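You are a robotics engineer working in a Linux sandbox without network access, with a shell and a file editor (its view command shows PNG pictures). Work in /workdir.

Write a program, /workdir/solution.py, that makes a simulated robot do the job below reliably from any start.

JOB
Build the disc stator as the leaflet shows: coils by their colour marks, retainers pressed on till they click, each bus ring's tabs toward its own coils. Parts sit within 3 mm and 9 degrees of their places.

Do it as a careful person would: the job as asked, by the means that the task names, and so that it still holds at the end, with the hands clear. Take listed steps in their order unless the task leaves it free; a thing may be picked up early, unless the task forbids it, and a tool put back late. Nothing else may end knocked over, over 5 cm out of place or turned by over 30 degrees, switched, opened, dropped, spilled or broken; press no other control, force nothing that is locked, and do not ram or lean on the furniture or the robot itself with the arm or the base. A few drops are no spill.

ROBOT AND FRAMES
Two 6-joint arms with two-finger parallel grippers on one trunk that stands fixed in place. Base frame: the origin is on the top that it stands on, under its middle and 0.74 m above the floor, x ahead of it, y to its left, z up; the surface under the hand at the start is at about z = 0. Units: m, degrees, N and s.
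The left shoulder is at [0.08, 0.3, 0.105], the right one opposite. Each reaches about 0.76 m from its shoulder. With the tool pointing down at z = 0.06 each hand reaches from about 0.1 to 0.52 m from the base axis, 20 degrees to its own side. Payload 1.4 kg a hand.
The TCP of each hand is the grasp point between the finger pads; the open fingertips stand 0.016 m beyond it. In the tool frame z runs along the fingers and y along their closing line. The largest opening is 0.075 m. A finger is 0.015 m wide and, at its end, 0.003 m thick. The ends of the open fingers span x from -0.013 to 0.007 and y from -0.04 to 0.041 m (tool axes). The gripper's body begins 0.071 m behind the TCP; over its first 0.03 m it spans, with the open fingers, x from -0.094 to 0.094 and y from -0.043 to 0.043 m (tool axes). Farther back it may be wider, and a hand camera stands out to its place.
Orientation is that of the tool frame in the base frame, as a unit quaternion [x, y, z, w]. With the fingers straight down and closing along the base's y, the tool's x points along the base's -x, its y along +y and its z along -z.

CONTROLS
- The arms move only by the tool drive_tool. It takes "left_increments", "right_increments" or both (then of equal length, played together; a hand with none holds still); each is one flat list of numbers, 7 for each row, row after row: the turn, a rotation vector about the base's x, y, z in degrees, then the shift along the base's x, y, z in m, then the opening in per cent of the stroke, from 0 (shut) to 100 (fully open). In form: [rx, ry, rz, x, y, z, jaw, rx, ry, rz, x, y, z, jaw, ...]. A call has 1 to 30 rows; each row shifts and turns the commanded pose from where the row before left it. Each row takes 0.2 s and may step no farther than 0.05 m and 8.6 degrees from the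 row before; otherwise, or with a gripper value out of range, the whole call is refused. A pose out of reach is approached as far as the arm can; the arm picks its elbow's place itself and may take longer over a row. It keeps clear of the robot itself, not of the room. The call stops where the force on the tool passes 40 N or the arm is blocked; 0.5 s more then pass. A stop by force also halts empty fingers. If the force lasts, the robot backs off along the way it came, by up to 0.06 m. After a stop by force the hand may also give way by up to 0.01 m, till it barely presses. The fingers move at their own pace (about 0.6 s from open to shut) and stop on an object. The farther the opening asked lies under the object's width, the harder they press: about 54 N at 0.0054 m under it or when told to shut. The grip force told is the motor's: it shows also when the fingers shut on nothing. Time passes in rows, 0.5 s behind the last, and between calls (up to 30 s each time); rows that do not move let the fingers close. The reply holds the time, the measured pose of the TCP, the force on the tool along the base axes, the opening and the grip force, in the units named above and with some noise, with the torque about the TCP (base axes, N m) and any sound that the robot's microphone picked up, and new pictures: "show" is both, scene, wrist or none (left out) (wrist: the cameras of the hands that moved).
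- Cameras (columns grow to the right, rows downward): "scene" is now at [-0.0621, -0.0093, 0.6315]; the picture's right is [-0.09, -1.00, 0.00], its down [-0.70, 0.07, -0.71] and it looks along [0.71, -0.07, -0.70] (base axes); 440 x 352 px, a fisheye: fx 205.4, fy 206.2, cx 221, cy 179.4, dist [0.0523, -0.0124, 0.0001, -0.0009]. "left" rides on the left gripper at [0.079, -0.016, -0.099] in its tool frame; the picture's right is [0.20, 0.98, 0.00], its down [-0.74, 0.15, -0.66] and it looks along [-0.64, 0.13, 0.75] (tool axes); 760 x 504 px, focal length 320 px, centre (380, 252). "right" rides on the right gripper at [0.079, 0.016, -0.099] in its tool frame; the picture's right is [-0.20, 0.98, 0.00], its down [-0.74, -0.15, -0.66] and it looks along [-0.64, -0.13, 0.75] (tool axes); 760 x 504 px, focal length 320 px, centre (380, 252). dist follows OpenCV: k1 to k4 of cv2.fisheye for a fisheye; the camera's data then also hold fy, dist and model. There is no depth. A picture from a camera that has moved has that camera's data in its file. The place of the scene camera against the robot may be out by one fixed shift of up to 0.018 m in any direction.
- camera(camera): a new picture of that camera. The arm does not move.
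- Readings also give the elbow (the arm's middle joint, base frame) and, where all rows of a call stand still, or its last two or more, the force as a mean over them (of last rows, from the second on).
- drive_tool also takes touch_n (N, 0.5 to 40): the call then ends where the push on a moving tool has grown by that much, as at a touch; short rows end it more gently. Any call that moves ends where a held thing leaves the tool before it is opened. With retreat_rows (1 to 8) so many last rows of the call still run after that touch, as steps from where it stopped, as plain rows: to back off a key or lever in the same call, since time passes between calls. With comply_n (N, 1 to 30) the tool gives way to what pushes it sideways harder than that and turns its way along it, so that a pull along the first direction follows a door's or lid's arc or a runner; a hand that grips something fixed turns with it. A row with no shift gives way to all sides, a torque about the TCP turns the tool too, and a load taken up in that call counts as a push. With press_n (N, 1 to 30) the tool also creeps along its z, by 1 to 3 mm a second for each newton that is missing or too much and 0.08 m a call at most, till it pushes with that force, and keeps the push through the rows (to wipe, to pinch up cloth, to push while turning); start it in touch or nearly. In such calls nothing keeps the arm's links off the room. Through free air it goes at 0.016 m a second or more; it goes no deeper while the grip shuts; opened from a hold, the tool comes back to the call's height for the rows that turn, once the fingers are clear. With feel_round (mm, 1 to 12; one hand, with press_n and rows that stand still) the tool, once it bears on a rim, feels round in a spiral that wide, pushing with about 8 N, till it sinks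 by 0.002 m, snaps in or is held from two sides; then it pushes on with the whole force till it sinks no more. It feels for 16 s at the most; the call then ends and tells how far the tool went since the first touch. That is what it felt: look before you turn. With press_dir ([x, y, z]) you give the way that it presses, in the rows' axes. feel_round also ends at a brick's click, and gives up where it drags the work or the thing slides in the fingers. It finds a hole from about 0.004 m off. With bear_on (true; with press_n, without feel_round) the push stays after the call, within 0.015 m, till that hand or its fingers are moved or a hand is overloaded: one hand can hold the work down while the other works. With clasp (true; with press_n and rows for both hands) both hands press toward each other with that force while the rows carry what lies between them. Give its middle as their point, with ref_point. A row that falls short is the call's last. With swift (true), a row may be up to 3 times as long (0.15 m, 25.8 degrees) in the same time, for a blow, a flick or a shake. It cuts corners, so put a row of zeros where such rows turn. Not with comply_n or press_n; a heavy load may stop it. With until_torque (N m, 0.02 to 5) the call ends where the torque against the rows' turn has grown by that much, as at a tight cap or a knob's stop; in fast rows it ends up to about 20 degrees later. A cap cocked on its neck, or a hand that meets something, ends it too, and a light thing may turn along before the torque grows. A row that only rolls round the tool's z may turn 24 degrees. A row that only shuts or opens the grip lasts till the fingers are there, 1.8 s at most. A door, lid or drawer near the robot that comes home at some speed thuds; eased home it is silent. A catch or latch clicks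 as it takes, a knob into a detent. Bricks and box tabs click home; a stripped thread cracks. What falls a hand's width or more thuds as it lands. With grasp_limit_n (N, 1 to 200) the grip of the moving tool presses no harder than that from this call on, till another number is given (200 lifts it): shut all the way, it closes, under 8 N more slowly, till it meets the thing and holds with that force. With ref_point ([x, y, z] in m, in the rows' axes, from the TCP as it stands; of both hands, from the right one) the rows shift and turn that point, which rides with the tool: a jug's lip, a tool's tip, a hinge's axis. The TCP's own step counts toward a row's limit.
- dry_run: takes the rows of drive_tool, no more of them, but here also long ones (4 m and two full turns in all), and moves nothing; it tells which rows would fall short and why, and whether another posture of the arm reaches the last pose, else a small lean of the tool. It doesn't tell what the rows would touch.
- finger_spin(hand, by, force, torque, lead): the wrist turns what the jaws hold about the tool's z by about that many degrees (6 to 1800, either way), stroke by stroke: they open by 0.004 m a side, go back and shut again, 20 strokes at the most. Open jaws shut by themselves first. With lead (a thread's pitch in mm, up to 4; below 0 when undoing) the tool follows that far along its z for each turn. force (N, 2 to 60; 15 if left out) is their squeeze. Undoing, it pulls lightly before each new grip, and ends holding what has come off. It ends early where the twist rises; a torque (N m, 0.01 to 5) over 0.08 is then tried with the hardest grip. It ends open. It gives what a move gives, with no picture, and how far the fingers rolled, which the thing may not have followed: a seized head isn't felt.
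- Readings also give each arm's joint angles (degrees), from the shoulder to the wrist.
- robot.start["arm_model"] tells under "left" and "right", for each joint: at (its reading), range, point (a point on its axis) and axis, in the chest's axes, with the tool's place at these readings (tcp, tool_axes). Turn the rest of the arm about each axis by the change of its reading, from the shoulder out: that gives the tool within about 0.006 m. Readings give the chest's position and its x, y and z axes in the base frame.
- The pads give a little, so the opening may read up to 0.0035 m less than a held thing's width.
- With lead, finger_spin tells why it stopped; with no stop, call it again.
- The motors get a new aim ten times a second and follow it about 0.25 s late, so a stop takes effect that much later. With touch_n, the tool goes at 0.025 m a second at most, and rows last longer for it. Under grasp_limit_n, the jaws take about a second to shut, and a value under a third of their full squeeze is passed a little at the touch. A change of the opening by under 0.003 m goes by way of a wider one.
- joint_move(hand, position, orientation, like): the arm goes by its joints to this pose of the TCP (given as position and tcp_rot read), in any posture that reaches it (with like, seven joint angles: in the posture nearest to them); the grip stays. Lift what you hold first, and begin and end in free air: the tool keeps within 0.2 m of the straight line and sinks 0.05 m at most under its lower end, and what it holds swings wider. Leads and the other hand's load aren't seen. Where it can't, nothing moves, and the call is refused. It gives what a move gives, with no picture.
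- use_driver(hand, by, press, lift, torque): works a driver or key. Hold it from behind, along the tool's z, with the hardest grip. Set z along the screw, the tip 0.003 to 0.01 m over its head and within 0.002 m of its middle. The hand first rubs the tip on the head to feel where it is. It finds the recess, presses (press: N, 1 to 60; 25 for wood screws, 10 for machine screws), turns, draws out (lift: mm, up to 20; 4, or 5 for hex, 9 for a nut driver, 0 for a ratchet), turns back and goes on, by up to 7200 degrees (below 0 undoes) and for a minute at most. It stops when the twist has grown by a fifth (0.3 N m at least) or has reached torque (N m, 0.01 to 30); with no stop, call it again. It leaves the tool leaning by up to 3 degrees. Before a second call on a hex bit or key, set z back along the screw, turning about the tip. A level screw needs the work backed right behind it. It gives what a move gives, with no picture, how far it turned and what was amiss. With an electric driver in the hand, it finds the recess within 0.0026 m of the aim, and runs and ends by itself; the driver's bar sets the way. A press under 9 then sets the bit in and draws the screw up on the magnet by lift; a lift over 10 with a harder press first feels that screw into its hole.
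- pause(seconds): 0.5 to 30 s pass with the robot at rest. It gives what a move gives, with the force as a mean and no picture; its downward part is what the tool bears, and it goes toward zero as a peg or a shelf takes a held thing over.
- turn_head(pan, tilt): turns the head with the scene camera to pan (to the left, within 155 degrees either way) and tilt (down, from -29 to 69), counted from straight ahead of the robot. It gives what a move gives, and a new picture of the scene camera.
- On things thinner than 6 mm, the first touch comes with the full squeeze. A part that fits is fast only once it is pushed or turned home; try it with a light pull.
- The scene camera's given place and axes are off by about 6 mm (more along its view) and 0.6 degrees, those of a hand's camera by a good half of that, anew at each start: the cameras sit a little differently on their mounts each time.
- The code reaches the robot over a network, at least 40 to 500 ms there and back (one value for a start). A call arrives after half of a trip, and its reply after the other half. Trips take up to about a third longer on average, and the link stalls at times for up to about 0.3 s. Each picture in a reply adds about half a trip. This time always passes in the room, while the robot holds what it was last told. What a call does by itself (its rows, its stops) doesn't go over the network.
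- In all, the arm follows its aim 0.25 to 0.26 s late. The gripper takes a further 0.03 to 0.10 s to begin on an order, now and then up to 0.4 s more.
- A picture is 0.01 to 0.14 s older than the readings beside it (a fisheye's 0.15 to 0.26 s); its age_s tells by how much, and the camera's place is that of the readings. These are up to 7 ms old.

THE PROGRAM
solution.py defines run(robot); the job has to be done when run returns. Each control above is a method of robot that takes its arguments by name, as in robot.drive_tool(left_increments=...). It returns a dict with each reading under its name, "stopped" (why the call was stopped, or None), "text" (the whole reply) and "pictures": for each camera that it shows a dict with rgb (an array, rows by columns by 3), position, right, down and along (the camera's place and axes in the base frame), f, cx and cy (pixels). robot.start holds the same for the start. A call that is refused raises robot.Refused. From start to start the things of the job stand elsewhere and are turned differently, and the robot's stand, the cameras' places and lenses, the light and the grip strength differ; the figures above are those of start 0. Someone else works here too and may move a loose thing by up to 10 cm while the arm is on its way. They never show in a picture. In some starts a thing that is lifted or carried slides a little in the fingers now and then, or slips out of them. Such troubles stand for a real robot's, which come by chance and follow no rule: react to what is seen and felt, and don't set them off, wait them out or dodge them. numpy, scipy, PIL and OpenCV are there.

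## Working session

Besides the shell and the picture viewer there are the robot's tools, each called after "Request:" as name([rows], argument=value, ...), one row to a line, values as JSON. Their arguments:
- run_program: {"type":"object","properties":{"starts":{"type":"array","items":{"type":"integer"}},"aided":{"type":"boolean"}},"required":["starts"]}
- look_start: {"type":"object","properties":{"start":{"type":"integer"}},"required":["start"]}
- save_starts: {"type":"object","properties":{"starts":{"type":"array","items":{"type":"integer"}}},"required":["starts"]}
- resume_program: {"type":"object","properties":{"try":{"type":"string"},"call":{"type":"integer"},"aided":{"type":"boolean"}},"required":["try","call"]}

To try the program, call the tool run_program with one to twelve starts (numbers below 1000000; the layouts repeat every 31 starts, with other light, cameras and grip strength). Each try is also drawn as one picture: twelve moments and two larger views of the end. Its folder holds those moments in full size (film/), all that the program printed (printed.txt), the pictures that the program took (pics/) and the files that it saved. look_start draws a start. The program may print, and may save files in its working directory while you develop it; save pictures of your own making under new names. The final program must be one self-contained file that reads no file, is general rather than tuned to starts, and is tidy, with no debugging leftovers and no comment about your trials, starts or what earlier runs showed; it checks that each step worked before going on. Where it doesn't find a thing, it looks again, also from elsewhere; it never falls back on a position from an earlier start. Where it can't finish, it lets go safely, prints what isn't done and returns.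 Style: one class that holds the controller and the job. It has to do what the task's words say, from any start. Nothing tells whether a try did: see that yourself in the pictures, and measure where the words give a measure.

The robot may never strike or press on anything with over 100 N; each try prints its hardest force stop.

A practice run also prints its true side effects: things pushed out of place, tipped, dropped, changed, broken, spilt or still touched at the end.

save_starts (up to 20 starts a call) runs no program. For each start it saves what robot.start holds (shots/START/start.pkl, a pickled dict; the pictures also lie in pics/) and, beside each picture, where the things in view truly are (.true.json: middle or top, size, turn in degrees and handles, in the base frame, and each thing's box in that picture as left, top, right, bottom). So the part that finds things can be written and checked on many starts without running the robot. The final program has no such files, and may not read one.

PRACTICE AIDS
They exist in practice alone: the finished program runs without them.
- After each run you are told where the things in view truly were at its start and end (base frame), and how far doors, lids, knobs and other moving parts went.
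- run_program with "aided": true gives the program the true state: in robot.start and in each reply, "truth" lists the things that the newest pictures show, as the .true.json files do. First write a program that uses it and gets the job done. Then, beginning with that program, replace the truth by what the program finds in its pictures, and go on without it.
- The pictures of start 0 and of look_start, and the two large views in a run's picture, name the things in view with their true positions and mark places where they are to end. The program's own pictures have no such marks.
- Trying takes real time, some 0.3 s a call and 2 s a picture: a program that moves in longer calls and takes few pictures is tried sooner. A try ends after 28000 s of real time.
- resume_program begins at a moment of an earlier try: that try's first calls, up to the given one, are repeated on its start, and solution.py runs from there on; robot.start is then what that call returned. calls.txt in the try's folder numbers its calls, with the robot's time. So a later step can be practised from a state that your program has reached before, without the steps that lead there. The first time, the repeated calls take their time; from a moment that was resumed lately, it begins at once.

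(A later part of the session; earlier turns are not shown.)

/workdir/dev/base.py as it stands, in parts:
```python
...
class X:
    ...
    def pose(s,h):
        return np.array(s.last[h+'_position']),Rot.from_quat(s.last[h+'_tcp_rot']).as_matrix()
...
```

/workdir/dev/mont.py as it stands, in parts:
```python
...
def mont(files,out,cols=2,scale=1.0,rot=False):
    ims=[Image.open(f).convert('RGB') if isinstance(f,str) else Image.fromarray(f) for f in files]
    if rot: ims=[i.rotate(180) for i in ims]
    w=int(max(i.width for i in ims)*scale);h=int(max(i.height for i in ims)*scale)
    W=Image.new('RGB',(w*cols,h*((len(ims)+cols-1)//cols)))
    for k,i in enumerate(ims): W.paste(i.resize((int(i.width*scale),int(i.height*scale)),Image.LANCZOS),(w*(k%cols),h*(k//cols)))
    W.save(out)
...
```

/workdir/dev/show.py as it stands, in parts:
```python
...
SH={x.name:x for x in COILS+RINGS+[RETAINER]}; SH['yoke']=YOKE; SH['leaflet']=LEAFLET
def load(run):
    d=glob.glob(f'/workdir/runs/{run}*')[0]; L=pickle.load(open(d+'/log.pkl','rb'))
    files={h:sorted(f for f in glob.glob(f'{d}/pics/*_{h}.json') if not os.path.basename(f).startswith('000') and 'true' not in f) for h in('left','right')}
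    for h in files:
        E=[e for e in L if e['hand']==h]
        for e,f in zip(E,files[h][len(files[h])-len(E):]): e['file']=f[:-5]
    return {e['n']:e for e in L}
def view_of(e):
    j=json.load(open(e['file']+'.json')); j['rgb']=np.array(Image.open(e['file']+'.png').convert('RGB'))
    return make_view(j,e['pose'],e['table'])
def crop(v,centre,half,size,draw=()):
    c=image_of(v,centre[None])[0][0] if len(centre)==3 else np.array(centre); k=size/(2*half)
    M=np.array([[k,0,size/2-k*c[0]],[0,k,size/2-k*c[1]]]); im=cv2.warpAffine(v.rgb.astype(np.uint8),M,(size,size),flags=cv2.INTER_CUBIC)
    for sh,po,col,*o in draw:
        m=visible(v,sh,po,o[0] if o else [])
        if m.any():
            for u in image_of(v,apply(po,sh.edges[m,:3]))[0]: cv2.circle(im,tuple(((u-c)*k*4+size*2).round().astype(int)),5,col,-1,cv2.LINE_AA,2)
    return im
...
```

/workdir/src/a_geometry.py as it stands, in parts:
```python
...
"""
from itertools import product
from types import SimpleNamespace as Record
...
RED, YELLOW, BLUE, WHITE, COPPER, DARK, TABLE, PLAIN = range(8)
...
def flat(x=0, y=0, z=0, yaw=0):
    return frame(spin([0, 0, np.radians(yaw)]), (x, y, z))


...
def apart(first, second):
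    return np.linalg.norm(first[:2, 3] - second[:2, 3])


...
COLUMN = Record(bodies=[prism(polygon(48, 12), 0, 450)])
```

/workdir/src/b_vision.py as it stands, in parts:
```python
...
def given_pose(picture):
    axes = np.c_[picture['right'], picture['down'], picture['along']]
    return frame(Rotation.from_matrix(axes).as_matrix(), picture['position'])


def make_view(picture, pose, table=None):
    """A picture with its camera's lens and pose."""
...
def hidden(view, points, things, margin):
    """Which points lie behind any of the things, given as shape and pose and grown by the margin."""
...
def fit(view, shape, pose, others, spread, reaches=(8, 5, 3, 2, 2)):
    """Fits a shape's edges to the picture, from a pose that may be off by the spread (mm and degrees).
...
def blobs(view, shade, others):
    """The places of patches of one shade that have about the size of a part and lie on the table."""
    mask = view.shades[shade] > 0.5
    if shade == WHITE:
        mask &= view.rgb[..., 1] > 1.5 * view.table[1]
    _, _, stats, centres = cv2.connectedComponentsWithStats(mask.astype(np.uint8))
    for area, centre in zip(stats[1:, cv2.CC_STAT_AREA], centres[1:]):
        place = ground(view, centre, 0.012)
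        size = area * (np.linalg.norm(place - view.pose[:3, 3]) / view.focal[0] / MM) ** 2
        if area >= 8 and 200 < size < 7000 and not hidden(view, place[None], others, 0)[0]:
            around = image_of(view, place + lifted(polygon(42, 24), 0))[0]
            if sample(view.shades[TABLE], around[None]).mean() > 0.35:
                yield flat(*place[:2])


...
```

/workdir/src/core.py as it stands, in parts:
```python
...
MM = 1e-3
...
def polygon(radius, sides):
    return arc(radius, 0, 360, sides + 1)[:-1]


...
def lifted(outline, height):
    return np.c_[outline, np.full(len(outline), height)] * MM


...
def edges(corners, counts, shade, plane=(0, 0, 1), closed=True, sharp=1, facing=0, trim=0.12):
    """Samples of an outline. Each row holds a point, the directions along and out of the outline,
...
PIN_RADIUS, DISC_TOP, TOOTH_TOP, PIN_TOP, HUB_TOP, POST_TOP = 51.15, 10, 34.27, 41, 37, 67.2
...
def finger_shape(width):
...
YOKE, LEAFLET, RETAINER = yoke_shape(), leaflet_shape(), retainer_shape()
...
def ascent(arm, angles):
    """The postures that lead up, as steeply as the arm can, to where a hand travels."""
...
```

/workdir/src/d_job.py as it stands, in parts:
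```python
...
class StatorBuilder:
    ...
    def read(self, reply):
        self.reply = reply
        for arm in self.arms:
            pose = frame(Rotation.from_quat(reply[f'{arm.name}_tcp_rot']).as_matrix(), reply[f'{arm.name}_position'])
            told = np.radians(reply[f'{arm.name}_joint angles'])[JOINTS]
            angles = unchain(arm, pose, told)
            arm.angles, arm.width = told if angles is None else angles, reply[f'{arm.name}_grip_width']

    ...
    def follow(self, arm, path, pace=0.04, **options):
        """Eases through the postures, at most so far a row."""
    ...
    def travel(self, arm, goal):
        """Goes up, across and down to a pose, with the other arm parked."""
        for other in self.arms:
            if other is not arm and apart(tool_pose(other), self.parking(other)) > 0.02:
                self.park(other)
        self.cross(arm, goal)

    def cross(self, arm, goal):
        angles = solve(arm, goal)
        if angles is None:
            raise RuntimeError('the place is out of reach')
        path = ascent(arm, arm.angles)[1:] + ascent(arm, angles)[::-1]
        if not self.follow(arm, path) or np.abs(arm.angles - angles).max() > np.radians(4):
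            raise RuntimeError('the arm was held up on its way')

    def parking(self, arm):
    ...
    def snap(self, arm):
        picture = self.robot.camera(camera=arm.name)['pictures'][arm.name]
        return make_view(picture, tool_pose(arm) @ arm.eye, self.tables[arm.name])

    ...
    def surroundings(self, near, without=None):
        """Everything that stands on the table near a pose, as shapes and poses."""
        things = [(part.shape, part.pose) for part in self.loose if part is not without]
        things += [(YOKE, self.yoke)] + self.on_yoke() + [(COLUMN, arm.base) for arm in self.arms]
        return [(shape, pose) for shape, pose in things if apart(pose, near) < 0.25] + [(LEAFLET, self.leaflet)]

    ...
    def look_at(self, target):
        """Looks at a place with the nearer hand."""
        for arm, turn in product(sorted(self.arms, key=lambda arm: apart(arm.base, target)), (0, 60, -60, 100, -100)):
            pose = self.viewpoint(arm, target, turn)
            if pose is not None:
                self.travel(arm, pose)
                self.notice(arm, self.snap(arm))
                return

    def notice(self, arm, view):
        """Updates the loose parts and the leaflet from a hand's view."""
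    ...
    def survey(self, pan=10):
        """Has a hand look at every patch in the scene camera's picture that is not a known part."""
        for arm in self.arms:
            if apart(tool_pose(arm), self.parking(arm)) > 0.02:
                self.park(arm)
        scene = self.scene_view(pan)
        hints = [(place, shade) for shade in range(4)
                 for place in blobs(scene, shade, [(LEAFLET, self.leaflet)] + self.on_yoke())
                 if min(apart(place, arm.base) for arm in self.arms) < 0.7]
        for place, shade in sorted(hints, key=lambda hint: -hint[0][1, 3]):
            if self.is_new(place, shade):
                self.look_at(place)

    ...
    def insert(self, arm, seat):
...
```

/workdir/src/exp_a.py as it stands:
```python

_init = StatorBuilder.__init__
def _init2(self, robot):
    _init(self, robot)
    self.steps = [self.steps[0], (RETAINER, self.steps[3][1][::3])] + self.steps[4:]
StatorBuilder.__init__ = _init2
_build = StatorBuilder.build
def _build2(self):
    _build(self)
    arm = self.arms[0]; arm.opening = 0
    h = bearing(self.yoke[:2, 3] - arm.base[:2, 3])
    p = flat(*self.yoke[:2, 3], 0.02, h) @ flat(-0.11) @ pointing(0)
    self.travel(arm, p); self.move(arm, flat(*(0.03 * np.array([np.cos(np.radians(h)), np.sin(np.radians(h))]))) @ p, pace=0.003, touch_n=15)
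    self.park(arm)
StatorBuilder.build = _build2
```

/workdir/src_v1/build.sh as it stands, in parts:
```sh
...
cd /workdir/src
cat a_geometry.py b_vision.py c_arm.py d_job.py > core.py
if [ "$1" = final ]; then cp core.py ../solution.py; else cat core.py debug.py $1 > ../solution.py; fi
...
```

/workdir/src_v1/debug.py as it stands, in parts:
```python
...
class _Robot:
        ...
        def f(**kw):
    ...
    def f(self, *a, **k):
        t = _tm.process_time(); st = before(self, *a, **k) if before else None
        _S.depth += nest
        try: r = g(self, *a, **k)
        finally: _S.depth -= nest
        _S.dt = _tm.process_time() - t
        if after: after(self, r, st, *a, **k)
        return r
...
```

View /workdir/view/a.png

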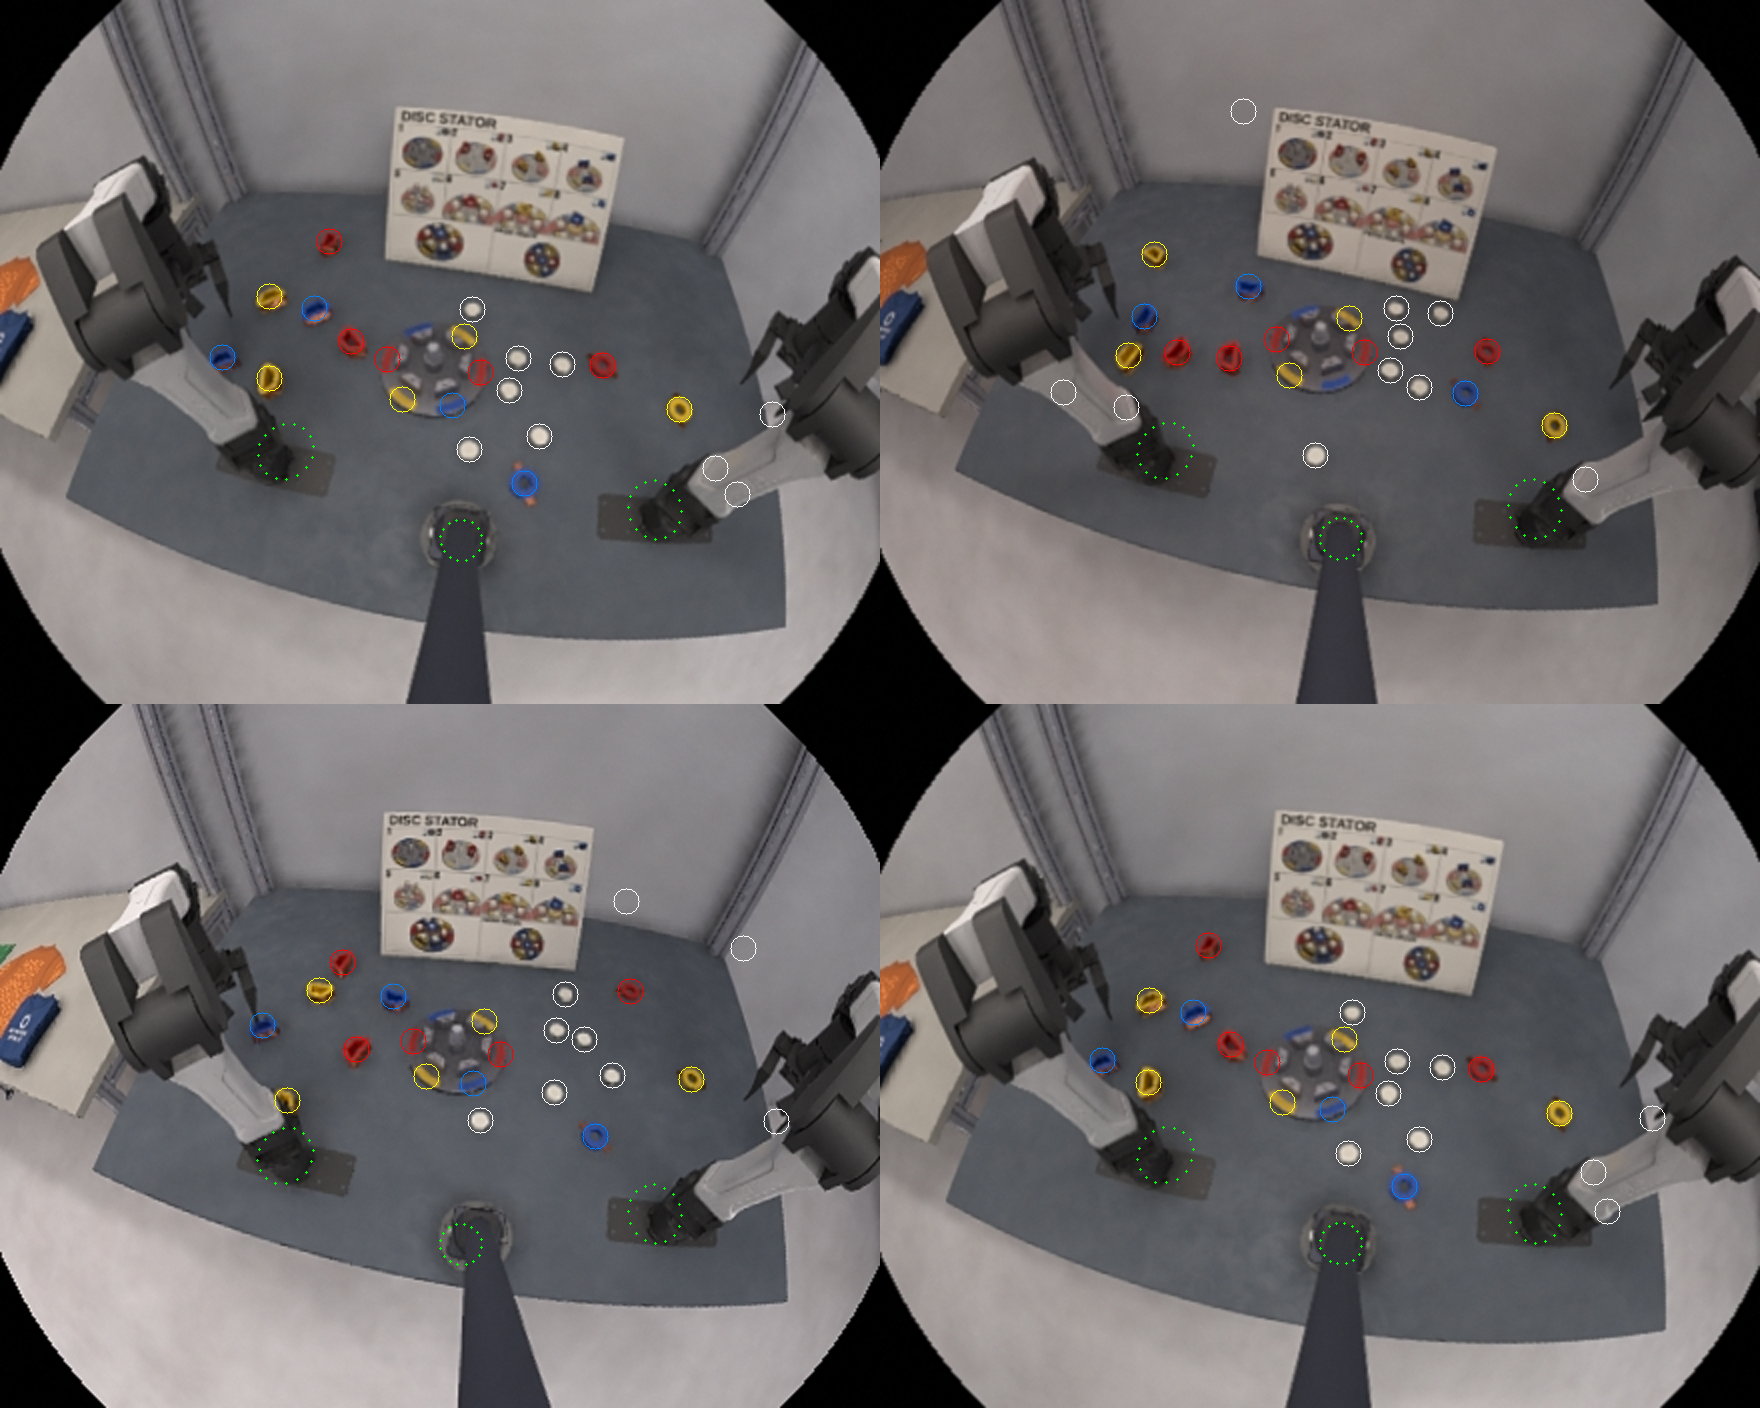

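```bash
cd /workdir/src; python3 - <<'EOF'
p='b_vision.py'; s=open(p).read()
s=s.replace('''    for area, centre in zip(stats[1:, cv2.CC_STAT_AREA], centres[1:]):
''','''    for (*_, wide, high, area), centre in zip(stats[1:], centres[1:]):
''')
s=s.replace('''        if area >= 8 and 200 < size < 7000 and not hidden(view, place[None], others, 0)[0]:
''','''        likely = size < 7000 if shade != WHITE else size < 1500 and area > 0.4 * max(wide, high) ** 2
        if likely and area >= 8 and size > 200 and not hidden(view, place[None], others, 0)[0]:
''')
open(p,'w').write(s)
p='d_job.py'; s=open(p).read()
s=s.replace("[(COLUMN, arm.base) for arm in self.arms]","[(COLUMN, base) for base in (flat(), *(arm.base for arm in self.arms))]")
s=s.replace('''        path = ascent(arm, arm.angles)[1:] + ascent(arm, angles)[::-1]
        if not self.follow(arm, path) or np.abs(arm.angles - angles).max() > np.radians(4):
            raise RuntimeError('the arm was held up on its way')
''','''        for _ in range(2):
            if not self.follow(arm, ascent(arm, arm.angles)[1:] + ascent(arm, angles)[::-1]):
                break
            if np.abs(arm.angles - angles).max() < np.radians(4):
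                return
        raise RuntimeError('the arm was held up on its way')
''')
s=s.replace('''            if pose is not None:
                self.travel(arm, pose)
                self.notice(arm, self.snap(arm))
                return
''','''            if pose is not None:
                with suppress(RuntimeError):
                    self.travel(arm, pose)
                self.notice(arm, self.snap(arm))
                return
''')
s=s.replace("if min(apart(place, arm.base) for arm in self.arms) < 0.7]","if min(apart(place, arm.base) for arm in self.arms) < 0.7 and place[0, 3] > 0]")
open(p,'w').write(s)
p='a_geometry.py'; s=open(p).read()
s=s.replace("from itertools import product","from contextlib import suppress\nfrom itertools import product")
open(p,'w').write(s)
EOF
sed -i '/^_build = /,$d' exp_a.py; ./build.sh exp_a.py; cd ..; python3 - <<'EOF'
import sys; sys.path.insert(0,'/workdir/dev')
from show import *
from t_plan import truth
miss=fal=tot=0
for s in range(31):
    st=pickle.load(open(f'/workdir/shots/{s}/start.pkl','rb')); p=st['pictures']['scene']; v=make_view(p,given_pose(p))
    T=json.load(open(f'/workdir/shots/{s}/pics/000_scene.true.json'))['things']; R=[t['centre'][:2] for t in T if 'retainer' in t['name']]
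    B=[b[:2,3] for b in blobs(v,3,[]) if 0<b[0,3]<0.6]
    m=[r for r in R if not any(np.linalg.norm(b-r)<0.035 for b in B)]; f=[b for b in B if not any(np.linalg.norm(b-r)<0.035 for r in R)]
    tot+=len(R)
    if m or f: print(s,'miss',m,'false',f)
print(tot)
EOF
```

```text
14 miss [] false [array([0.31, 0.06])]
16 miss [] false [array([ 0.47, -0.03])]
18 miss [] false [array([0.31, 0.08])]
20 miss [] false [array([0.54, 0.47])]
21 miss [] false [array([ 0.2 , -0.56]), array([ 0.12, -0.56])]
185
```

Request:
run_program(starts=[6,21])

```text
start 6: the program ran to its end; ended at 199 s after 120 calls; force stops 0; side effects: none; picture: runs/014_start6/film.png
truly, at the start (base frame, m): red coil middle [0.289, 0.229, 0.016], turned -42.0 degrees; yellow coil middle [0.194, 0.348, 0.016], turned 104.0 degrees; blue coil middle [0.347, 0.316, 0.016], turned -142.0 degrees; red coil middle [0.529, 0.35, 0.016], turned 92.0 degrees; yellow coil middle [0.366, 0.42, 0.016], turned -141.0 degrees; red bus ring middle [0.319, -0.209, 0.004], turned -126.0 degrees; yellow bus ring middle [0.251, -0.352, 0.004], turned 6.0 degrees; blue bus ring middle [0.096, -0.084, 0.004], turned -155.0 degrees; coil retainer middle [0.134, 0.004, 0.006], turned -104.0 degrees; coil retainer middle [0.171, -0.101, 0.006], turned -173.0 degrees; coil retainer middle [0.244, -0.047, 0.006], turned -72.0 degrees; coil retainer middle [0.306, -0.135, 0.006], turned -62.0 degrees; coil retainer middle [0.398, 0.031, 0.006], turned -67.0 degrees; coil retainer middle [0.306, -0.058, 0.006], turned 57.0 degrees; stator yoke middle [0.27, 0.08, 0.034], turned -90.0 degrees; leaflet middle [0.592, 0.008, 0.133], turned -93.0 degrees
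truly, at the end (base frame, m): red coil middle [0.271, 0.029, 0.026], turned -90.0 degrees; yellow coil middle [0.194, 0.348, 0.016], turned 104.0 degrees; blue coil middle [0.217, 0.459, 0.016], turned -150.0 degrees; blue coil middle [0.347, 0.316, 0.016], turned -142.0 degrees; red coil middle [0.432, 0.397, 0.012], turned -67.0 degrees; yellow coil middle [0.366, 0.42, 0.016], turned -141.0 degrees; red bus ring middle [0.319, -0.209, 0.004], turned -126.0 degrees; yellow bus ring middle [0.251, -0.352, 0.004], turned 6.0 degrees; blue bus ring middle [0.096, -0.084, 0.004], turned -155.0 degrees; coil retainer middle [0.134, 0.004, 0.006], turned -104.0 degrees; coil retainer middle [0.171, -0.101, 0.006], turned -173.0 degrees; coil retainer middle [0.244, -0.047, 0.006], turned -72.0 degrees; coil retainer middle [0.306, -0.135, 0.006], turned -62.0 degrees; coil retainer middle [0.398, 0.031, 0.006], turned -67.0 degrees; coil retainer middle [0.306, -0.058, 0.006], turned 57.0 degrees; stator yoke middle [0.27, 0.08, 0.034], turned -90.0 degrees
.1    1.3    6.     0.5] 
    blue bus ring[ 91.8 -82.2   0.3  24.4   0.2] 
    retainer[168.  -99.3  -0.3 -11.    0.1] 
    red bus ring[ 312.2 -208.6   -0.2   54.3    0.3] 
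    retainer[ 298.6 -134.6   -0.2   -3.1    0.1] 
    yellow coil[ 362.4  419.9    2.2 -142.2    0.3] 
    red coil[429.3 395.2   1.3 -67.9   0.2]
#104 t=174.9 choose left red coil [429.3 395.2   1.3 -67.9   0.2] pitch 0 w 0.033 cost 0.0 cpu 0.2
Trying the red coil again: it is no longer where it stood.
survey
  #108 look [436.7 410.7   0.    0.    0. ]
leaflet [488.   25.1   0.   -2.8   0. ] 
    blue coil[ 214.1  463.3    0.7 -150.9    0.3] 
    yellow coil[189.4 348.    2.  103.3   0.7] 
    blue coil[ 341.5  314.4    1.6 -143.     0.1] 
    retainer[395.3  32.1   0.   -3.8   0.2] 
    retainer[237.1 -46.3  -1.9  -2.    0.1] 
    retainer[131.1   5.8  -0.3   5.9   0. ] 
    retainer[299.6 -56.7  -1.6  -3.1   0.1] 
    yellow bus ring[ 247.3 -351.1    1.3    6.     0.5] 
    blue bus ring[ 91.8 -82.2   0.3  24.4   0.2] 
    retainer[168.  -99.3  -0.3 -11.    0.1] 
    red bus ring[ 312.2 -208.6   -0.2   54.3    0.3] 
    retainer[ 298.6 -134.6   -0.2   -3.1    0.1] 
    yellow coil[ 362.   419.3    1.8 -142.2    0.2] 
    red coil[429.9 395.3   1.4 -67.7   0.3]
#110 t=183.6 choose left red coil [429.9 395.3   1.4 -67.7   0.3] pitch 0 w 0.033 cost 0.0 cpu 0.2
Trying the red coil again: it is no longer where it stood.
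survey
  #114 look [437.7 411.1   0.    0.    0. ]
leaflet [488.   25.1   0.   -2.8   0. ] 
    blue coil[ 214.1  463.3    0.7 -150.9    0.3] 
    yellow coil[189.4 348.    2.  103.3   0.7] 
    blue coil[ 341.5  314.4    1.6 -143.     0.1] 
    retainer[395.3  32.1   0.   -3.8   0.2] 
    retainer[237.1 -46.3  -1.9  -2.    0.1] 
    retainer[131.1   5.8  -0.3   5.9   0. ] 
    retainer[299.6 -56.7  -1.6  -3.1   0.1] 
    yellow bus ring[ 247.3 -351.1    1.3    6.     0.5] 
    blue bus ring[ 91.8 -82.2   0.3  24.4   0.2] 
    retainer[168.  -99.3  -0.3 -11.    0.1] 
    red bus ring[ 312.2 -208.6   -0.2   54.3    0.3] 
    retainer[ 298.6 -134.6   -0.2   -3.1    0.1] 
    yellow coil[ 362.3  419.3    1.7 -142.2    0.2] 
    red coil[429.6 394.8   1.2 -67.5   0.2]
#116 t=192.2 choose left red coil [429.6 394.8   1.2 -67.5   0.2] pitch 0 w 0.033 cost 0.0 cpu 0.2
Trying the red coil again: it is no longer where it stood.
Stopped: a red coil could not be fitted.
Not fitted: 1 x red coil, 2 x retainer, 1 x red bus ring, 1 x yellow bus ring, 1 x blue bus ring
cpu 10 real 327

start 21: the program ran to its end; ended at 355 s after 216 calls; force stops 0; side effects: none; picture: runs/014_start21/film.png
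truly, at the start (base frame, m): red coil middle [0.263, 0.229, 0.016], turned -78.0 degrees; blue coil middle [0.318, 0.416, 0.016], turned 84.0 degrees; blue coil middle [0.418, 0.237, 0.016], turned -4.0 degrees; red coil middle [0.255, 0.323, 0.016], turned 69.0 degrees; yellow coil middle [0.482, 0.47, 0.016], turned 151.0 degrees; red bus ring middle [0.366, -0.223, 0.004], turned -178.0 degrees; yellow bus ring middle [0.235, -0.347, 0.004], turned -25.0 degrees; blue bus ring middle [0.272, -0.179, 0.004], turned 45.0 degrees; coil retainer middle [0.123, 0.052, 0.006], turned -98.0 degrees; coil retainer middle [0.291, -0.045, 0.006], turned -163.0 degrees; coil retainer middle [0.268, -0.098, 0.006], turned -162.0 degrees; coil retainer middle [0.364, -0.058, 0.006], turned -146.0 degrees; coil retainer middle [0.427, -0.045, 0.006], turned -53.0 degrees; coil retainer middle [0.433, -0.132, 0.006], turned -157.0 degrees; stator yoke middle [0.32, 0.08, 0.034], turned -90.0 degrees; leaflet middle [0.596, 0.032, 0.133], turned -96.0 degrees
truly, at the end (base frame, m): red coil middle [0.32, 0.029, 0.026], turned -90.0 degrees; yellow coil middle [0.232, 0.414, 0.016], turned -107.0 degrees; blue coil middle [0.318, 0.416, 0.016], turned 84.0 degrees; blue coil middle [0.418, 0.237, 0.016], turned -4.0 degrees; red coil middle [0.321, 0.131, 0.026], turned 90.0 degrees; yellow coil middle [0.482, 0.47, 0.016], turned 151.0 degrees; red bus ring middle [0.32, 0.08, 0.041], turned 90.0 degrees; yellow bus ring middle [0.32, 0.08, 0.049], turned -30.0 degrees; blue bus ring middle [0.32, 0.08, 0.057], turned -150.0 degrees; coil retainer middle [0.32, 0.131, 0.04], turned -8.0 degrees; coil retainer middle [0.32, 0.029, 0.04], turned -156.0 degrees; coil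 retainer middle [0.268, -0.098, 0.006], turned -162.0 degrees; coil retainer middle [0.364, -0.058, 0.006], turned -146.0 degrees; coil retainer middle [0.427, -0.045, 0.006], turned -53.0 degrees; coil retainer middle [0.433, -0.132, 0.006], turned -157.0 degrees; stator yoke middle [0.32, 0.08, 0.034], turned -90.0 degrees
6] 0.92 118 w 0.0421
     yoke [313.9  75.6  -0.7  89.4   0. ] 0.98 188 ERR [ 0.69  0.62 35.69 -0.27  0.16  0.01]
  #186 held [ 0.07 -0.    0.12 -0.   -0.06  0.27] 0.91 117 w 0.0421
     yoke [315.5  74.9   0.1  89.3   0.1] 1.00 177 ERR [ 0.97  1.76 25.12  0.86 -0.11  0.29]
  #188 held [ 0.06 -0.02  0.07 -0.01 -0.04 -0.28] 0.90 116 w 0.0421
     yoke [315.4  74.6   0.1  89.2   0.1] 1.00 185 ERR [ 0.59 -0.78 24.6  -0.12 -0.02 -0.23]
  #190 held [ 0.02 -0.01  0.02 -0.05 -0.   -0.08] 0.92 119 w 0.0421
     yoke [315.7  74.5   0.2  89.3   0.1] 1.00 182 ERR [ 0.09  0.48 25.1   0.1  -0.04 -0.4 ]
  #191 {'touch_n': 6} F [-1.7, -3.1, -1.8] z 0.0697 w 0.0421 stopped in row 13 (right hand): the force on the tool changed by as much as was asked; the commanded pose now lies on the row's line, as far along as the tool got
  #192 held [-0.01 -0.04  0.02  0.07 -0.02  0.2 ] 0.83 107 w 0.0421
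     yoke [314.7  74.4  -0.5  89.4   0.1] 0.95 202 ERR [ 0.29 -0.21  2.36 -0.22 -0.31 -0.3 ]
     yoke [315.1  74.7  -0.6  89.4   0. ] 0.98 245 
  #195 CHECK 0.93 [ 0.28 -0.13  1.47  0.06 -0.06  0.14]
Fitted a yellow bus ring.
#195 t=310.5 choose left blue bus ring [ 268.2 -180.6    3.2   44.5    0.7] pitch -15 w 0.044 cost 3.8 cpu 0.2
  #198 refind [ 268.1 -181.7    3.2   44.7    0.3] tool [ 269.8 -179.2   63.3 -135.9   14.8]
  #200 {'touch_n': 10} F [1.8, -0.9, 4.0] z 0.0232 w 0.056 
  #201 refind [ 267.9 -181.5    4.1   44.2    0.2] tool [ 268.4 -182.7   23.  -135.    14.8]
  #204 held [-0.78  0.07 -0.13 -0.43  0.08  0.39] 0.74 92 w 0.0424
#204 insert left seat [  0.   0.  53. 120.   0.] held [  -0.5   -0.    18.6 -179.6   15.5]
  #207 held [ 0.12  0.12 -0.42  0.57  0.14  0.43] 0.68 85 w 0.0424
     yoke [317.9  79.9   0.7  89.6   0.1] 0.97 266 ERR [ 6.92  2.55 25.1   0.98 -0.85  0.63]
  #209 held [-0.11  0.    0.15 -0.19 -0.22 -0.48] 0.76 96 w 0.0424
     yoke [318.2  80.6   0.7  89.7   0.1] 0.99 266 ERR [ 0.7   0.02 17.35 -0.26  0.01 -0.62]
  #210 {'touch_n': 6} F [-1.2, 0.6, 1.6] z 0.0726 w 0.0424 stopped in row 9 (left hand): the force on the tool changed by as much as was asked; the commanded pose now lies on the row's line, as far along as the tool got
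  #211 held [-0.05  0.06  0.34  0.08 -0.12  0.14] 0.78 98 w 0.0424
     yoke [318.   80.9   1.   89.8   0.1] 0.99 279 ERR [-0.21  0.34  0.64 -0.04  0.15 -0.56]
     yoke [318.3  80.8   1.3  89.8   0.2] 0.99 292 
  #214 CHECK 0.65 [-0.58  0.24  1.65  0.38 -0.16 -0.34]
Fitted a blue bus ring.
The stator is built.
cpu 20 real 673
```

```bash
cd /workdir; sed -i 's/the force on the tool changed by as much as was asked; the commanded pose now lies on the row.s line, as far along as the tool got/TOUCH/' runs/014_start*/printed.txt; awk '/Fitted a red coil/{n++} n>=2' runs/014_start21/printed.txt | cut -c1-170 | head -75; echo; awk '/choose/{n++} n>=2' runs/014_start6/printed.txt | cut -c1-200 | head -20
```

```text
Fitted a red coil.
#94 t=156.2 choose left retainer [119.9  50.2  -0.    0.    0. ] pitch 0 w 0.028 cost 0.0 cpu 5.6
  #96 refind [119.   50.9   0.2   0.    0. ] tool [120.   50.4  64.2  90.5   0.1]
  #98 {'touch_n': 10} F [0.2, -0.4, 0.0] z 0.0204 w 0.0399 
  #99 refind [119.1  50.9   0.1   0.    0. ] tool [119.7  52.6  21.4  90.    0.1]
  #102 held [ 0.36  0.07 -0.23  0.22  0.13  0.  ] 0.88 46 w 0.0266
#102 insert left seat [51.2  0.  34.3  0.   0. ] held [-0.3  1.8 21.3 90.   0.2]
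  #104 held [ 0.15  0.06 -0.03  0.19  0.01 -0.  ] 0.94 49 w 0.0266
     yoke [316.8  80.8  -0.2  89.7   0.1] 1.00 204 ERR [-0.03 -0.07 21.27  0.01  0.14 -0.33]
  #106 held [-0.11  0.05  0.22  0.09 -0.02 -0.  ] 0.98 51 w 0.0266
     yoke [315.9  80.3  -0.6  89.6   0. ] 0.99 201 ERR [-0.75 -1.42 11.54  0.28 -0.16  0.09]
  #108 held [-0.06  0.06  0.05  0.09  0.03 -0.  ] 0.96 50 w 0.0266
     yoke [316.2  80.8  -0.3  89.6   0.1] 1.00 223 ERR [-0.02  0.23  8.17  0.12  0.03  0.23]
  #109 {'touch_n': 6} F [-1.7, 0.2, -1.2] z 0.0525 w 0.0266 heard: snap | stopped in row 7 (left hand): TOUCH
  #110 held [ 0.04  0.04  0.03  0.14 -0.04 -0.  ] 0.90 47 w 0.0266
     yoke [315.6  80.3  -0.2  89.5   0.1] 0.99 213 ERR [ 0.3  -1.37 -1.8   0.09 -0.08  0.32]
  #111 {'touch_n': 10} F [0.7, -0.5, 0.1] z 0.0524 w 0.0266 stopped in row 4 (left hand): TOUCH
  #112 held [-0.02  0.02  0.01  0.14 -0.01 -0.  ] 0.88 46 w 0.0266
     yoke [315.7  80.8  -0.3  89.6   0.1] 0.99 212 ERR [ 0.31 -1.37 -1.8   0.15 -0.16  0.32]
  #113 {'touch_n': 16} F [0.0, -0.3, 0.0] z 0.0522 w 0.0266 stopped in row 6 (left hand): TOUCH
  #114 held [ 0.01  0.04  0.04  0.11 -0.03  0.  ] 0.90 47 w 0.0266
     yoke [315.4  80.6  -0.4  89.5   0.2] 0.99 192 ERR [ 0.27 -1.42 -1.8  -0.15  0.04  0.33]
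  #115 {'touch_n': 22} F [-1.3, 0.8, 4.2] z 0.052 w 0.0266 stopped in row 7 (left hand): TOUCH
  #116 held [0.02 0.01 0.04 0.15 0.01 0.  ] 0.92 48 w 0.0266
     yoke [315.2  80.4  -0.6  89.5   0.1] 0.99 192 ERR [ 0.27 -1.43 -1.8  -0.11  0.1   0.33]
  #117 {'touch_n': 28} F [1.9, 0.9, 15.2] z 0.0513 w 0.0266 stopped in row 12 (left hand): TOUCH
  #118 held [ 0.02  0.01  0.01  0.16 -0.02 -0.  ] 0.90 47 w 0.0266
     yoke [314.8  80.3  -1.5  89.4   0.2] 1.00 185 ERR [ 0.2  -1.42 -1.78 -0.19  0.66  0.58]
     yoke [315.6  80.4   0.1  89.5   0.1] 1.00 230 
  #121 CHECK 0.92 [ 0.11 -0.3  -0.49  0.87 -0.19 -0.  ]
Fitted a retainer.
#121 t=200.6 choose left retainer [290.6 -49.5   0.6  -6.2   0.1] pitch 0 w 0.028 cost 0.0 cpu 0.2
  #123 refind [289.5 -46.   -0.6  -6.2   0. ] tool [289.9 -49.3  64.2 173.6   0.4]
  #125 {'touch_n': 10} F [0.8, -0.3, -0.2] z 0.0223 w 0.0397 
  #126 refind [290.  -44.9  -0.5  -6.2   0.2] tool [288.7 -46.7  22.9 174.    0.2]
  #128 refind [289.9 -45.   -0.4  -6.2   0.2] tool [287.4 -44.8  19.4 174.    0.1]
  #131 held [-0.12  0.33 -0.02 -0.13  0.13  0.  ] 1.00 52 w 0.0267
#131 insert left seat [-51.2   0.   34.3 -90.    0. ] held [ -2.6  -0.2  19.9 180.    0.5]
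  #133 held [-0.04  0.25 -0.06 -0.02  0.11  0.  ] 0.94 48 w 0.0267
     yoke [317.   80.1   0.7  89.5   0.1] 1.00 260 ERR [-3.21  2.14 19.3   0.6   0.39  0.37]
  #135 held [-0.02 -0.07 -0.02  0.02  0.17 -0.  ] 1.00 52 w 0.0267
     yoke [317.6  80.9   0.6  89.7   0.1] 1.00 256 ERR [ 0.52 -1.22 12.21 -0.14 -0.11 -0.17]
  #137 held [-0.03 -0.03  0.04 -0.02  0.09 -0.  ] 0.94 49 w 0.0267
     yoke [317.5  80.7   0.4  89.8   0.2] 1.00 257 ERR [ 0.3  -0.92  8.93 -0.12  0.04 -0.23]
  #139 held [-0.04 -0.    0.06 -0.06  0.1  -0.  ] 0.98 51 w 0.0267
     yoke [317.6  81.    0.8  89.8   0.2] 1.00 260 ERR [-1.09  0.97  8.31  0.1   0.39 -0.17]
  #141 held [-0.05 -0.03  0.03  0.    0.12 -0.  ] 0.98 51 w 0.0267
     yoke [317.5  80.6   0.4  89.7   0.1] 0.99 255 ERR [ 0.58 -0.5  10.55 -0.14  0.3  -0.16]
  #142 {'touch_n': 6} F [0.4, -0.5, 1.6] z 0.052 w 0.0267 heard: snap | stopped in row 8 (left hand): TOUCH
  #143 held [-0.02 -0.16  0.13 -0.04  0.07 -0.  ] 0.98 50 w 0.0267
     yoke [316.7  80.3   0.6  89.6   0.1] 0.98 252 ERR [ 1.65  0.16 -2.15 -0.03  0.16 -0.06]
  #144 {'touch_n': 10} F [-0.1, -0.2, 0.5] z 0.052 w 0.0267 stopped in row 5 (left hand): TOUCH
  #145 held [-0.07 -0.04  0.07 -0.04  0.08 -0.  ] 0.98 50 w 0.0267
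     yoke [316.7  80.2   0.6  89.6   0.2] 0.99 245 ERR [ 1.62  0.14 -2.09 -0.1   0.21 -0.05]
  #146 {'touch_n': 16} F [0.8, 0.4, 0.6] z 0.0518 w 0.0267 stopped in row 6 (left hand): TOUCH
  #147 held [-0.07 -0.01  0.08 -0.05  0.07  0.  ] 0.98 50 w 0.0267
     yoke [316.7  80.3   0.5  89.7   0.1] 0.99 246 ERR [ 1.56  0.1  -2.03 -0.28  0.25 -0.02]
  #148 {'touch_n': 22} F [-0.3, -0.3, 3.4] z 0.0516 w 0.0267 stopped in row 9 (left hand): TOUCH
  #149 held [-0.03 -0.    0.05 -0.04  0.14  0.  ] 1.00 51 w 0.0267
     yoke [316.9  80.6   0.3  89.5   0.2] 0.99 245 ERR [ 1.61  0.04 -2.08 -0.81  0.06  0.1 ]
  #150 {'touch_n': 28} F [3.5, -1.8, 9.0] z 0.0513 w 0.0267 stopped in row 12 (left hand): TOUCH
  #151 held [-0.02 -0.02  0.01 -0.05  0.14 -0.  ] 0.98 50 w 0.0267
     yoke [315.9  80.    0.1  89.4   0.1] 0.99 246 ERR [ 1.66 -0.04 -2.11 -1.19 -0.01  0.17]
     yoke [316.3  79.7   1.1  89.6   0.2] 0.99 259 
  #154 CHECK 0.95 [ 0.73 -0.15 -1.02 -0.3   0.92 -0.07]
Fitted a retainer.
#154 t=244.2 choose right red bus ring [ 363.8 -225.2    2.4    1.7    0.8] pitch 0 w 0.044 cost 3.0 cpu 0.2
  #157 refind [ 353.8 -230.7   -0.7    0.8    0.1] tool [ 361.4 -225.7   61.6 -148.5    0.1]
  #159 {'touch_n': 10} F [-0.3, 0.0, -0.4] z 0.019 w 0.0561 
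  #160 refind [ 353.  -230.3   -0.6    1.1    0.1] tool [ 352.4 -231.4   18.4 -148.9    0.2]
  #163 held [ 0.5   0.07 -0.04 -0.47  0.04  0.14] 0.94 122 w 0.0428
#163 insert right seat [  0.   0.  37. 180.   0.] held [  -1.2   -0.6   18.7 -150.3    0.7]
  #165 held [-0.06 -0.04 -0.06 -0.3  -0.06 -0.16] 0.91 118 w 0.0428
     yoke [314.   74.7  -0.2  89.5   0.1] 1.00 210 ERR [-3.99  0.18 44.61 -0.19  0.36  0.03]
  #167 held [-0.04 -0.02  0.09 -0.1   0.03 -0.02] 0.90 117 w 0.0428

#63 t=115.6 choose left red coil [525.1 349.    1.9  90.7   0.2] pitch 12 w 0.033 cost 2.0 cpu 0.0
  #65 refind [525.1 348.1   3.   90.5   0.3] tool [ 522.1  350.4   60.  -179.4   11.7]
  #67 {'touch_n': 10} F [2.2, -0.1, 0.0] z 0.0324 w 0.045 
  #68 refind [524.4 348.4   2.8  90.6   0.4] tool [ 522.5  347.6   32.8 -179.5   12.6]
  #70 refind [524.2 348.7   2.1  90.7   0.2] tool [ 522.1  347.8   31.1 -179.5   12.2]
  #73 held [-0.18 -0.63  0.48  0.22 -0.25  0.19] 0.97 74 w 0.0325
#73 insert left seat [51.2  0.  12.1  0.   0. ] held [ 0.4  1.6 29.1 89.6 12.4]
  #74 {} F [-1.2, 0.7, -0.8] z 0.1113 w 0.0 stopped in row 11 (left hand): the held thing left the tool; the commanded pose is now the measured one
Trying the red coil again: it slipped out of the fingers.
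survey
  #76 look [364.3 437.2   0.    0.    0. ]
  #78 look [437.  410.8   0.    0.    0. ]
leaflet [488.   25.1   0.   -2.8   0. ] 
    blue coil[ 214.1  463.3    0.7 -150.9    0.3] 
    yellow coil[189.4 348.    2.  103.3   0.7] 
    blue coil[ 341.5  314.4    1.6 -143.     0.1] 
    retainer[395.3  32.1   0.   -3.8   0.2] 
    retainer[237.1 -46.3  -1.9  -2.    0.1] 
    retainer[131.1   5.8  -0.3   5.9   0. ] 
    retainer[299.6 -56.7  -1.6  -3.1   0.1] 
```

```bash
cd /workdir; python3 - <<'EOF'
import sys; sys.path.insert(0,'/workdir/dev')
from show import *
L=load('014_start6'); out=[]
for n in sorted(L):
    if n>=73 and n<92:
        e=L[n]; v=view_of(e); print(n,[(a,round(s,2),c) for a,_,_,s,c in e['log'] if a=='red coil'])
        out.append(crop(v,np.array([0.43,0.396,0.012]) if n>73 else e['tool'][:3,3],80,400))
mont(out[:8],'/workdir/view/a.png',4)
EOF
sed -n 70,78p runs/014_start6/calls.txt | cut -c1-600; ls runs/014_start6 runs/014_start6/film | head -30
```

```text
73 [('red coil', 0.97, 74)]
78 [('red coil', 0.49, 53), ('red coil', 0.49, 53)]
80 [('red coil', 0.77, 75), ('red coil', 0.76, 74)]
82 [('red coil', 0.52, 43), ('red coil', 0.52, 43), ('red coil', 0.55, 45)]
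86 [('red coil', 0.77, 75), ('red coil', 0.37, 30)]
88 [('red coil', 0.54, 44), ('red coil', 0.51, 42), ('red coil', 0.54, 44)]
70 125.7 s camera
71 127.3 s drive_tool
72 129.2 s drive_tool
73 129.4 s camera
74 132.3 s drive_tool
75 135.0 s drive_tool
76 136.2 s turn_head
77 138.2 s drive_tool
78 138.4 s camera
runs/014_start6:
calls.txt
film
film.png
log.pkl
pics
printed.txt
solution.py

runs/014_start6/film:
00_0s.png
01_21s.png
02_35s.png
03_56s.png
04_72s.png
05_86s.png
06_106s.png
07_120s.png
08_136s.png
09_155s.png
10_173s.png
11_199s.png
```

View /workdir/view/a.png

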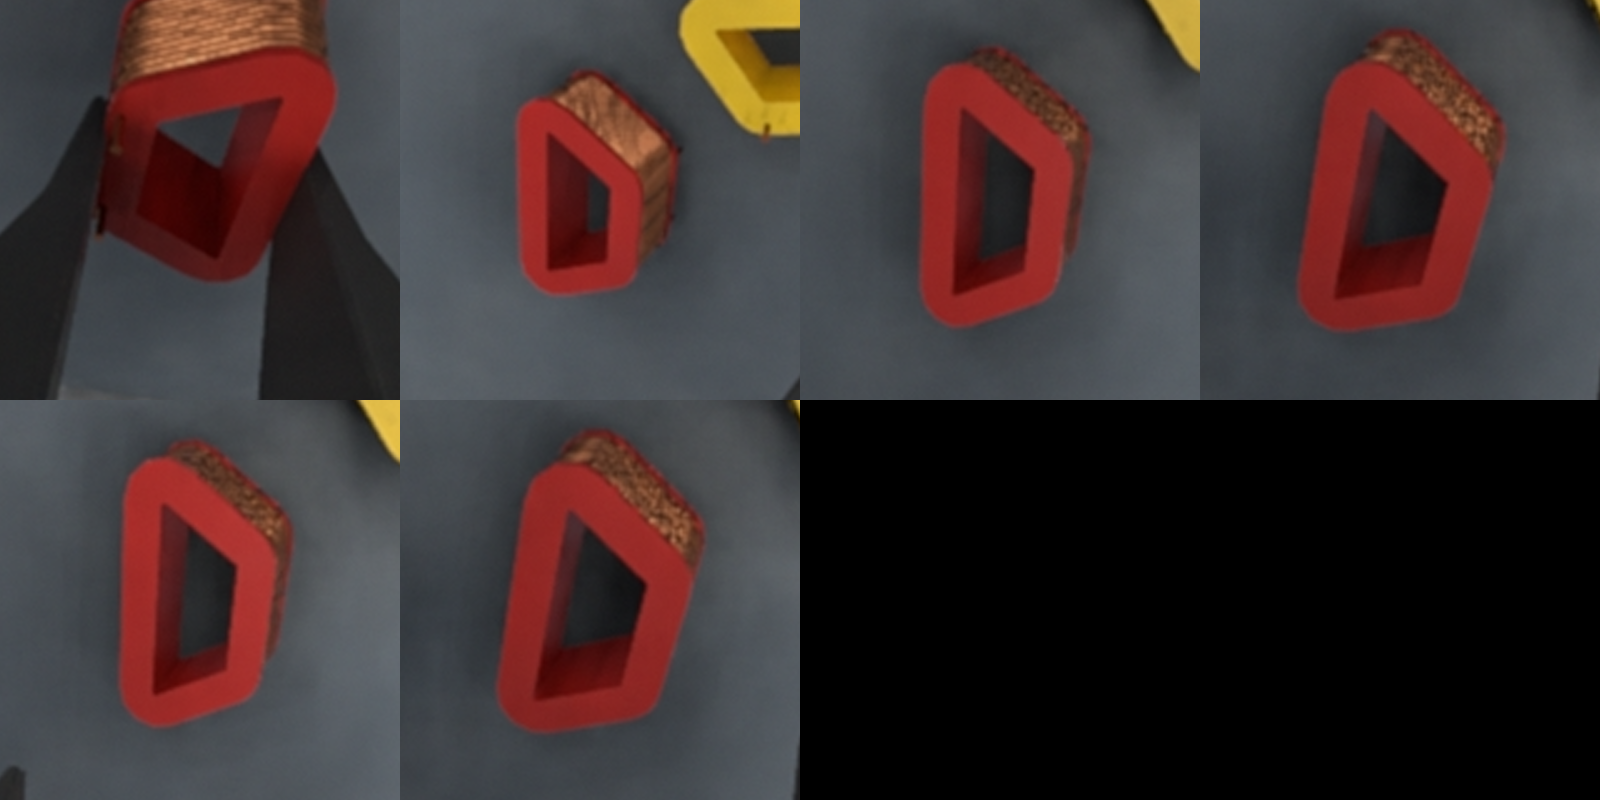

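```bash
cd /workdir; cat > dev/t_ret.py <<'EOF'
import sys; sys.path.insert(0,'/workdir/dev')
from show import *
L=load('014_start21'); out=[]
def mk(a,b):
    rows=[edges(lifted(polygon(14-a,72),12-a),1,WHITE,facing=-1,sharp=.65),edges(lifted(polygon(14-b,72),b),1,WHITE,facing=1,sharp=.65)]
    r=Record(**vars(RETAINER)); r.edges=np.vstack(rows); return r
for n,k in ((110,0),(112,0),(121,0),(143,3),(145,3),(154,3),(165,0),(165,3),(207,0),(207,3),(214,0),(214,3)):
    e=L[n]; v=view_of(e); F=[(finger_shape(e['width']),e['tool'])]
    if e['held'] and 'ring' in e['held'][0]: F.append((SH[e['held'][0]],e['tool']@e['held'][1]))
    y=[q for a,p,q,s,c in e['log'] if a=='yoke'][-1]; seat=y@flat(yaw=60*k)@flat(PIN_RADIUS*MM,z=TOOTH_TOP*MM); msg=''
    ray=seat[:3,3]-v.pose[:3,3]; ray/=np.linalg.norm(ray)
    for a,b in((0.05,0),(.25,0),(.25,.25),(.35,.35)):
        p=seat; S=mk(a,b)
        for i in range(4): f=fit(v,S,p,F,(2,2,2,.1,.1,3)); p=f.pose
        d=(p[:3,3]-seat[:3,3])*1e3; msg+=' | %d along %.1f '%(f.count,d@ray)+str((d-ray*(d@ray)).round(1))
    print(n,msg)
    out.append(crop(v,seat[:3,3],55,400,[(S,seat,(0,255,0),F)]))
mont(out[:8],'/workdir/view/a.png',4)
EOF
python3 dev/t_ret.py
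```

```text
110  | 47 along 2.1 [0.  0.1 0. ] | 46 along 0.8 [0.1 0.1 0.1] | 47 along -0.8 [-0.1  0.1 -0. ] | 32 along -2.3 [-0.1  0.1 -0. ]
112  | 45 along 2.2 [0.  0.1 0. ] | 46 along 0.8 [0.1 0.1 0.1] | 47 along -0.7 [-0.1  0.1 -0. ] | 33 along -2.3 [-0.1  0.  -0. ]
121  | 63 along 1.1 [0. 0. 0.] | 60 along -0.1 [0.2 0.1 0.1] | 63 along -1.8 [-0.  0. -0.] | 39 along -3.3 [-0.   0.1 -0. ]
143  | 50 along 2.5 [ 0.  -0.1  0. ] | 52 along 1.1 [ 0.1 -0.1  0.1] | 52 along -0.6 [-0.  -0.1 -0. ] | 35 along -2.0 [-0.1 -0.  -0.1]
145  | 50 along 2.5 [ 0.  -0.1  0. ] | 51 along 1.1 [ 0.1 -0.1  0.1] | 52 along -0.6 [-0.  -0.1 -0. ] | 35 along -1.9 [-0.1 -0.  -0. ]
154  | 64 along 2.4 [ 0.1 -0.2  0.1] | 67 along 0.9 [ 0.2 -0.2  0.1] | 67 along -0.8 [ 0.  -0.2  0. ] | 43 along -2.3 [ 0.  -0.2 -0. ]
165  | 55 along -0.0 [-0.  -0.1  0. ] | 54 along -1.4 [ 0.  -0.2  0. ] | 52 along -2.7 [-0.1 -0.1  0. ] | 30 along -3.8 [ 0. -0.  0.]
165  | 0 along 0.0 [0. 0. 0.] | 0 along 0.0 [0. 0. 0.] | 0 along 0.0 [0. 0. 0.] | 0 along 0.0 [0. 0. 0.]
207  | 48 along 1.2 [-0.3  0.2  0.1] | 45 along 0.1 [-0.5  0.4  0.1] | 43 along -1.1 [-0.3  0.3  0.1] | 30 along 1.5 [-1.   0.2  0.2]
207  | 18 along 0.9 [-0.2 -0.2  0.1] | 20 along 0.9 [-0.3 -0.5  0.3] | 21 along 0.9 [-0.1 -0.4  0.2] | 13 along 0.6 [ 0.  -0.6  0.3]
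214  | 44 along 1.8 [-0.2  0.1  0.1] | 46 along 0.4 [-0.3  0.1  0.1] | 42 along -1.4 [-0.1  0.1  0. ] | 28 along 0.4 [-1.2  0.5  0.3]
214  | 8 along 0.1 [-0.1 -0.1  0.1] | 8 along 0.1 [-0.3 -0.2  0.2] | 8 along 0.0 [-0.3  0.1  0. ] | 5 along 0.0 [-0.2  0.3 -0.1]
```

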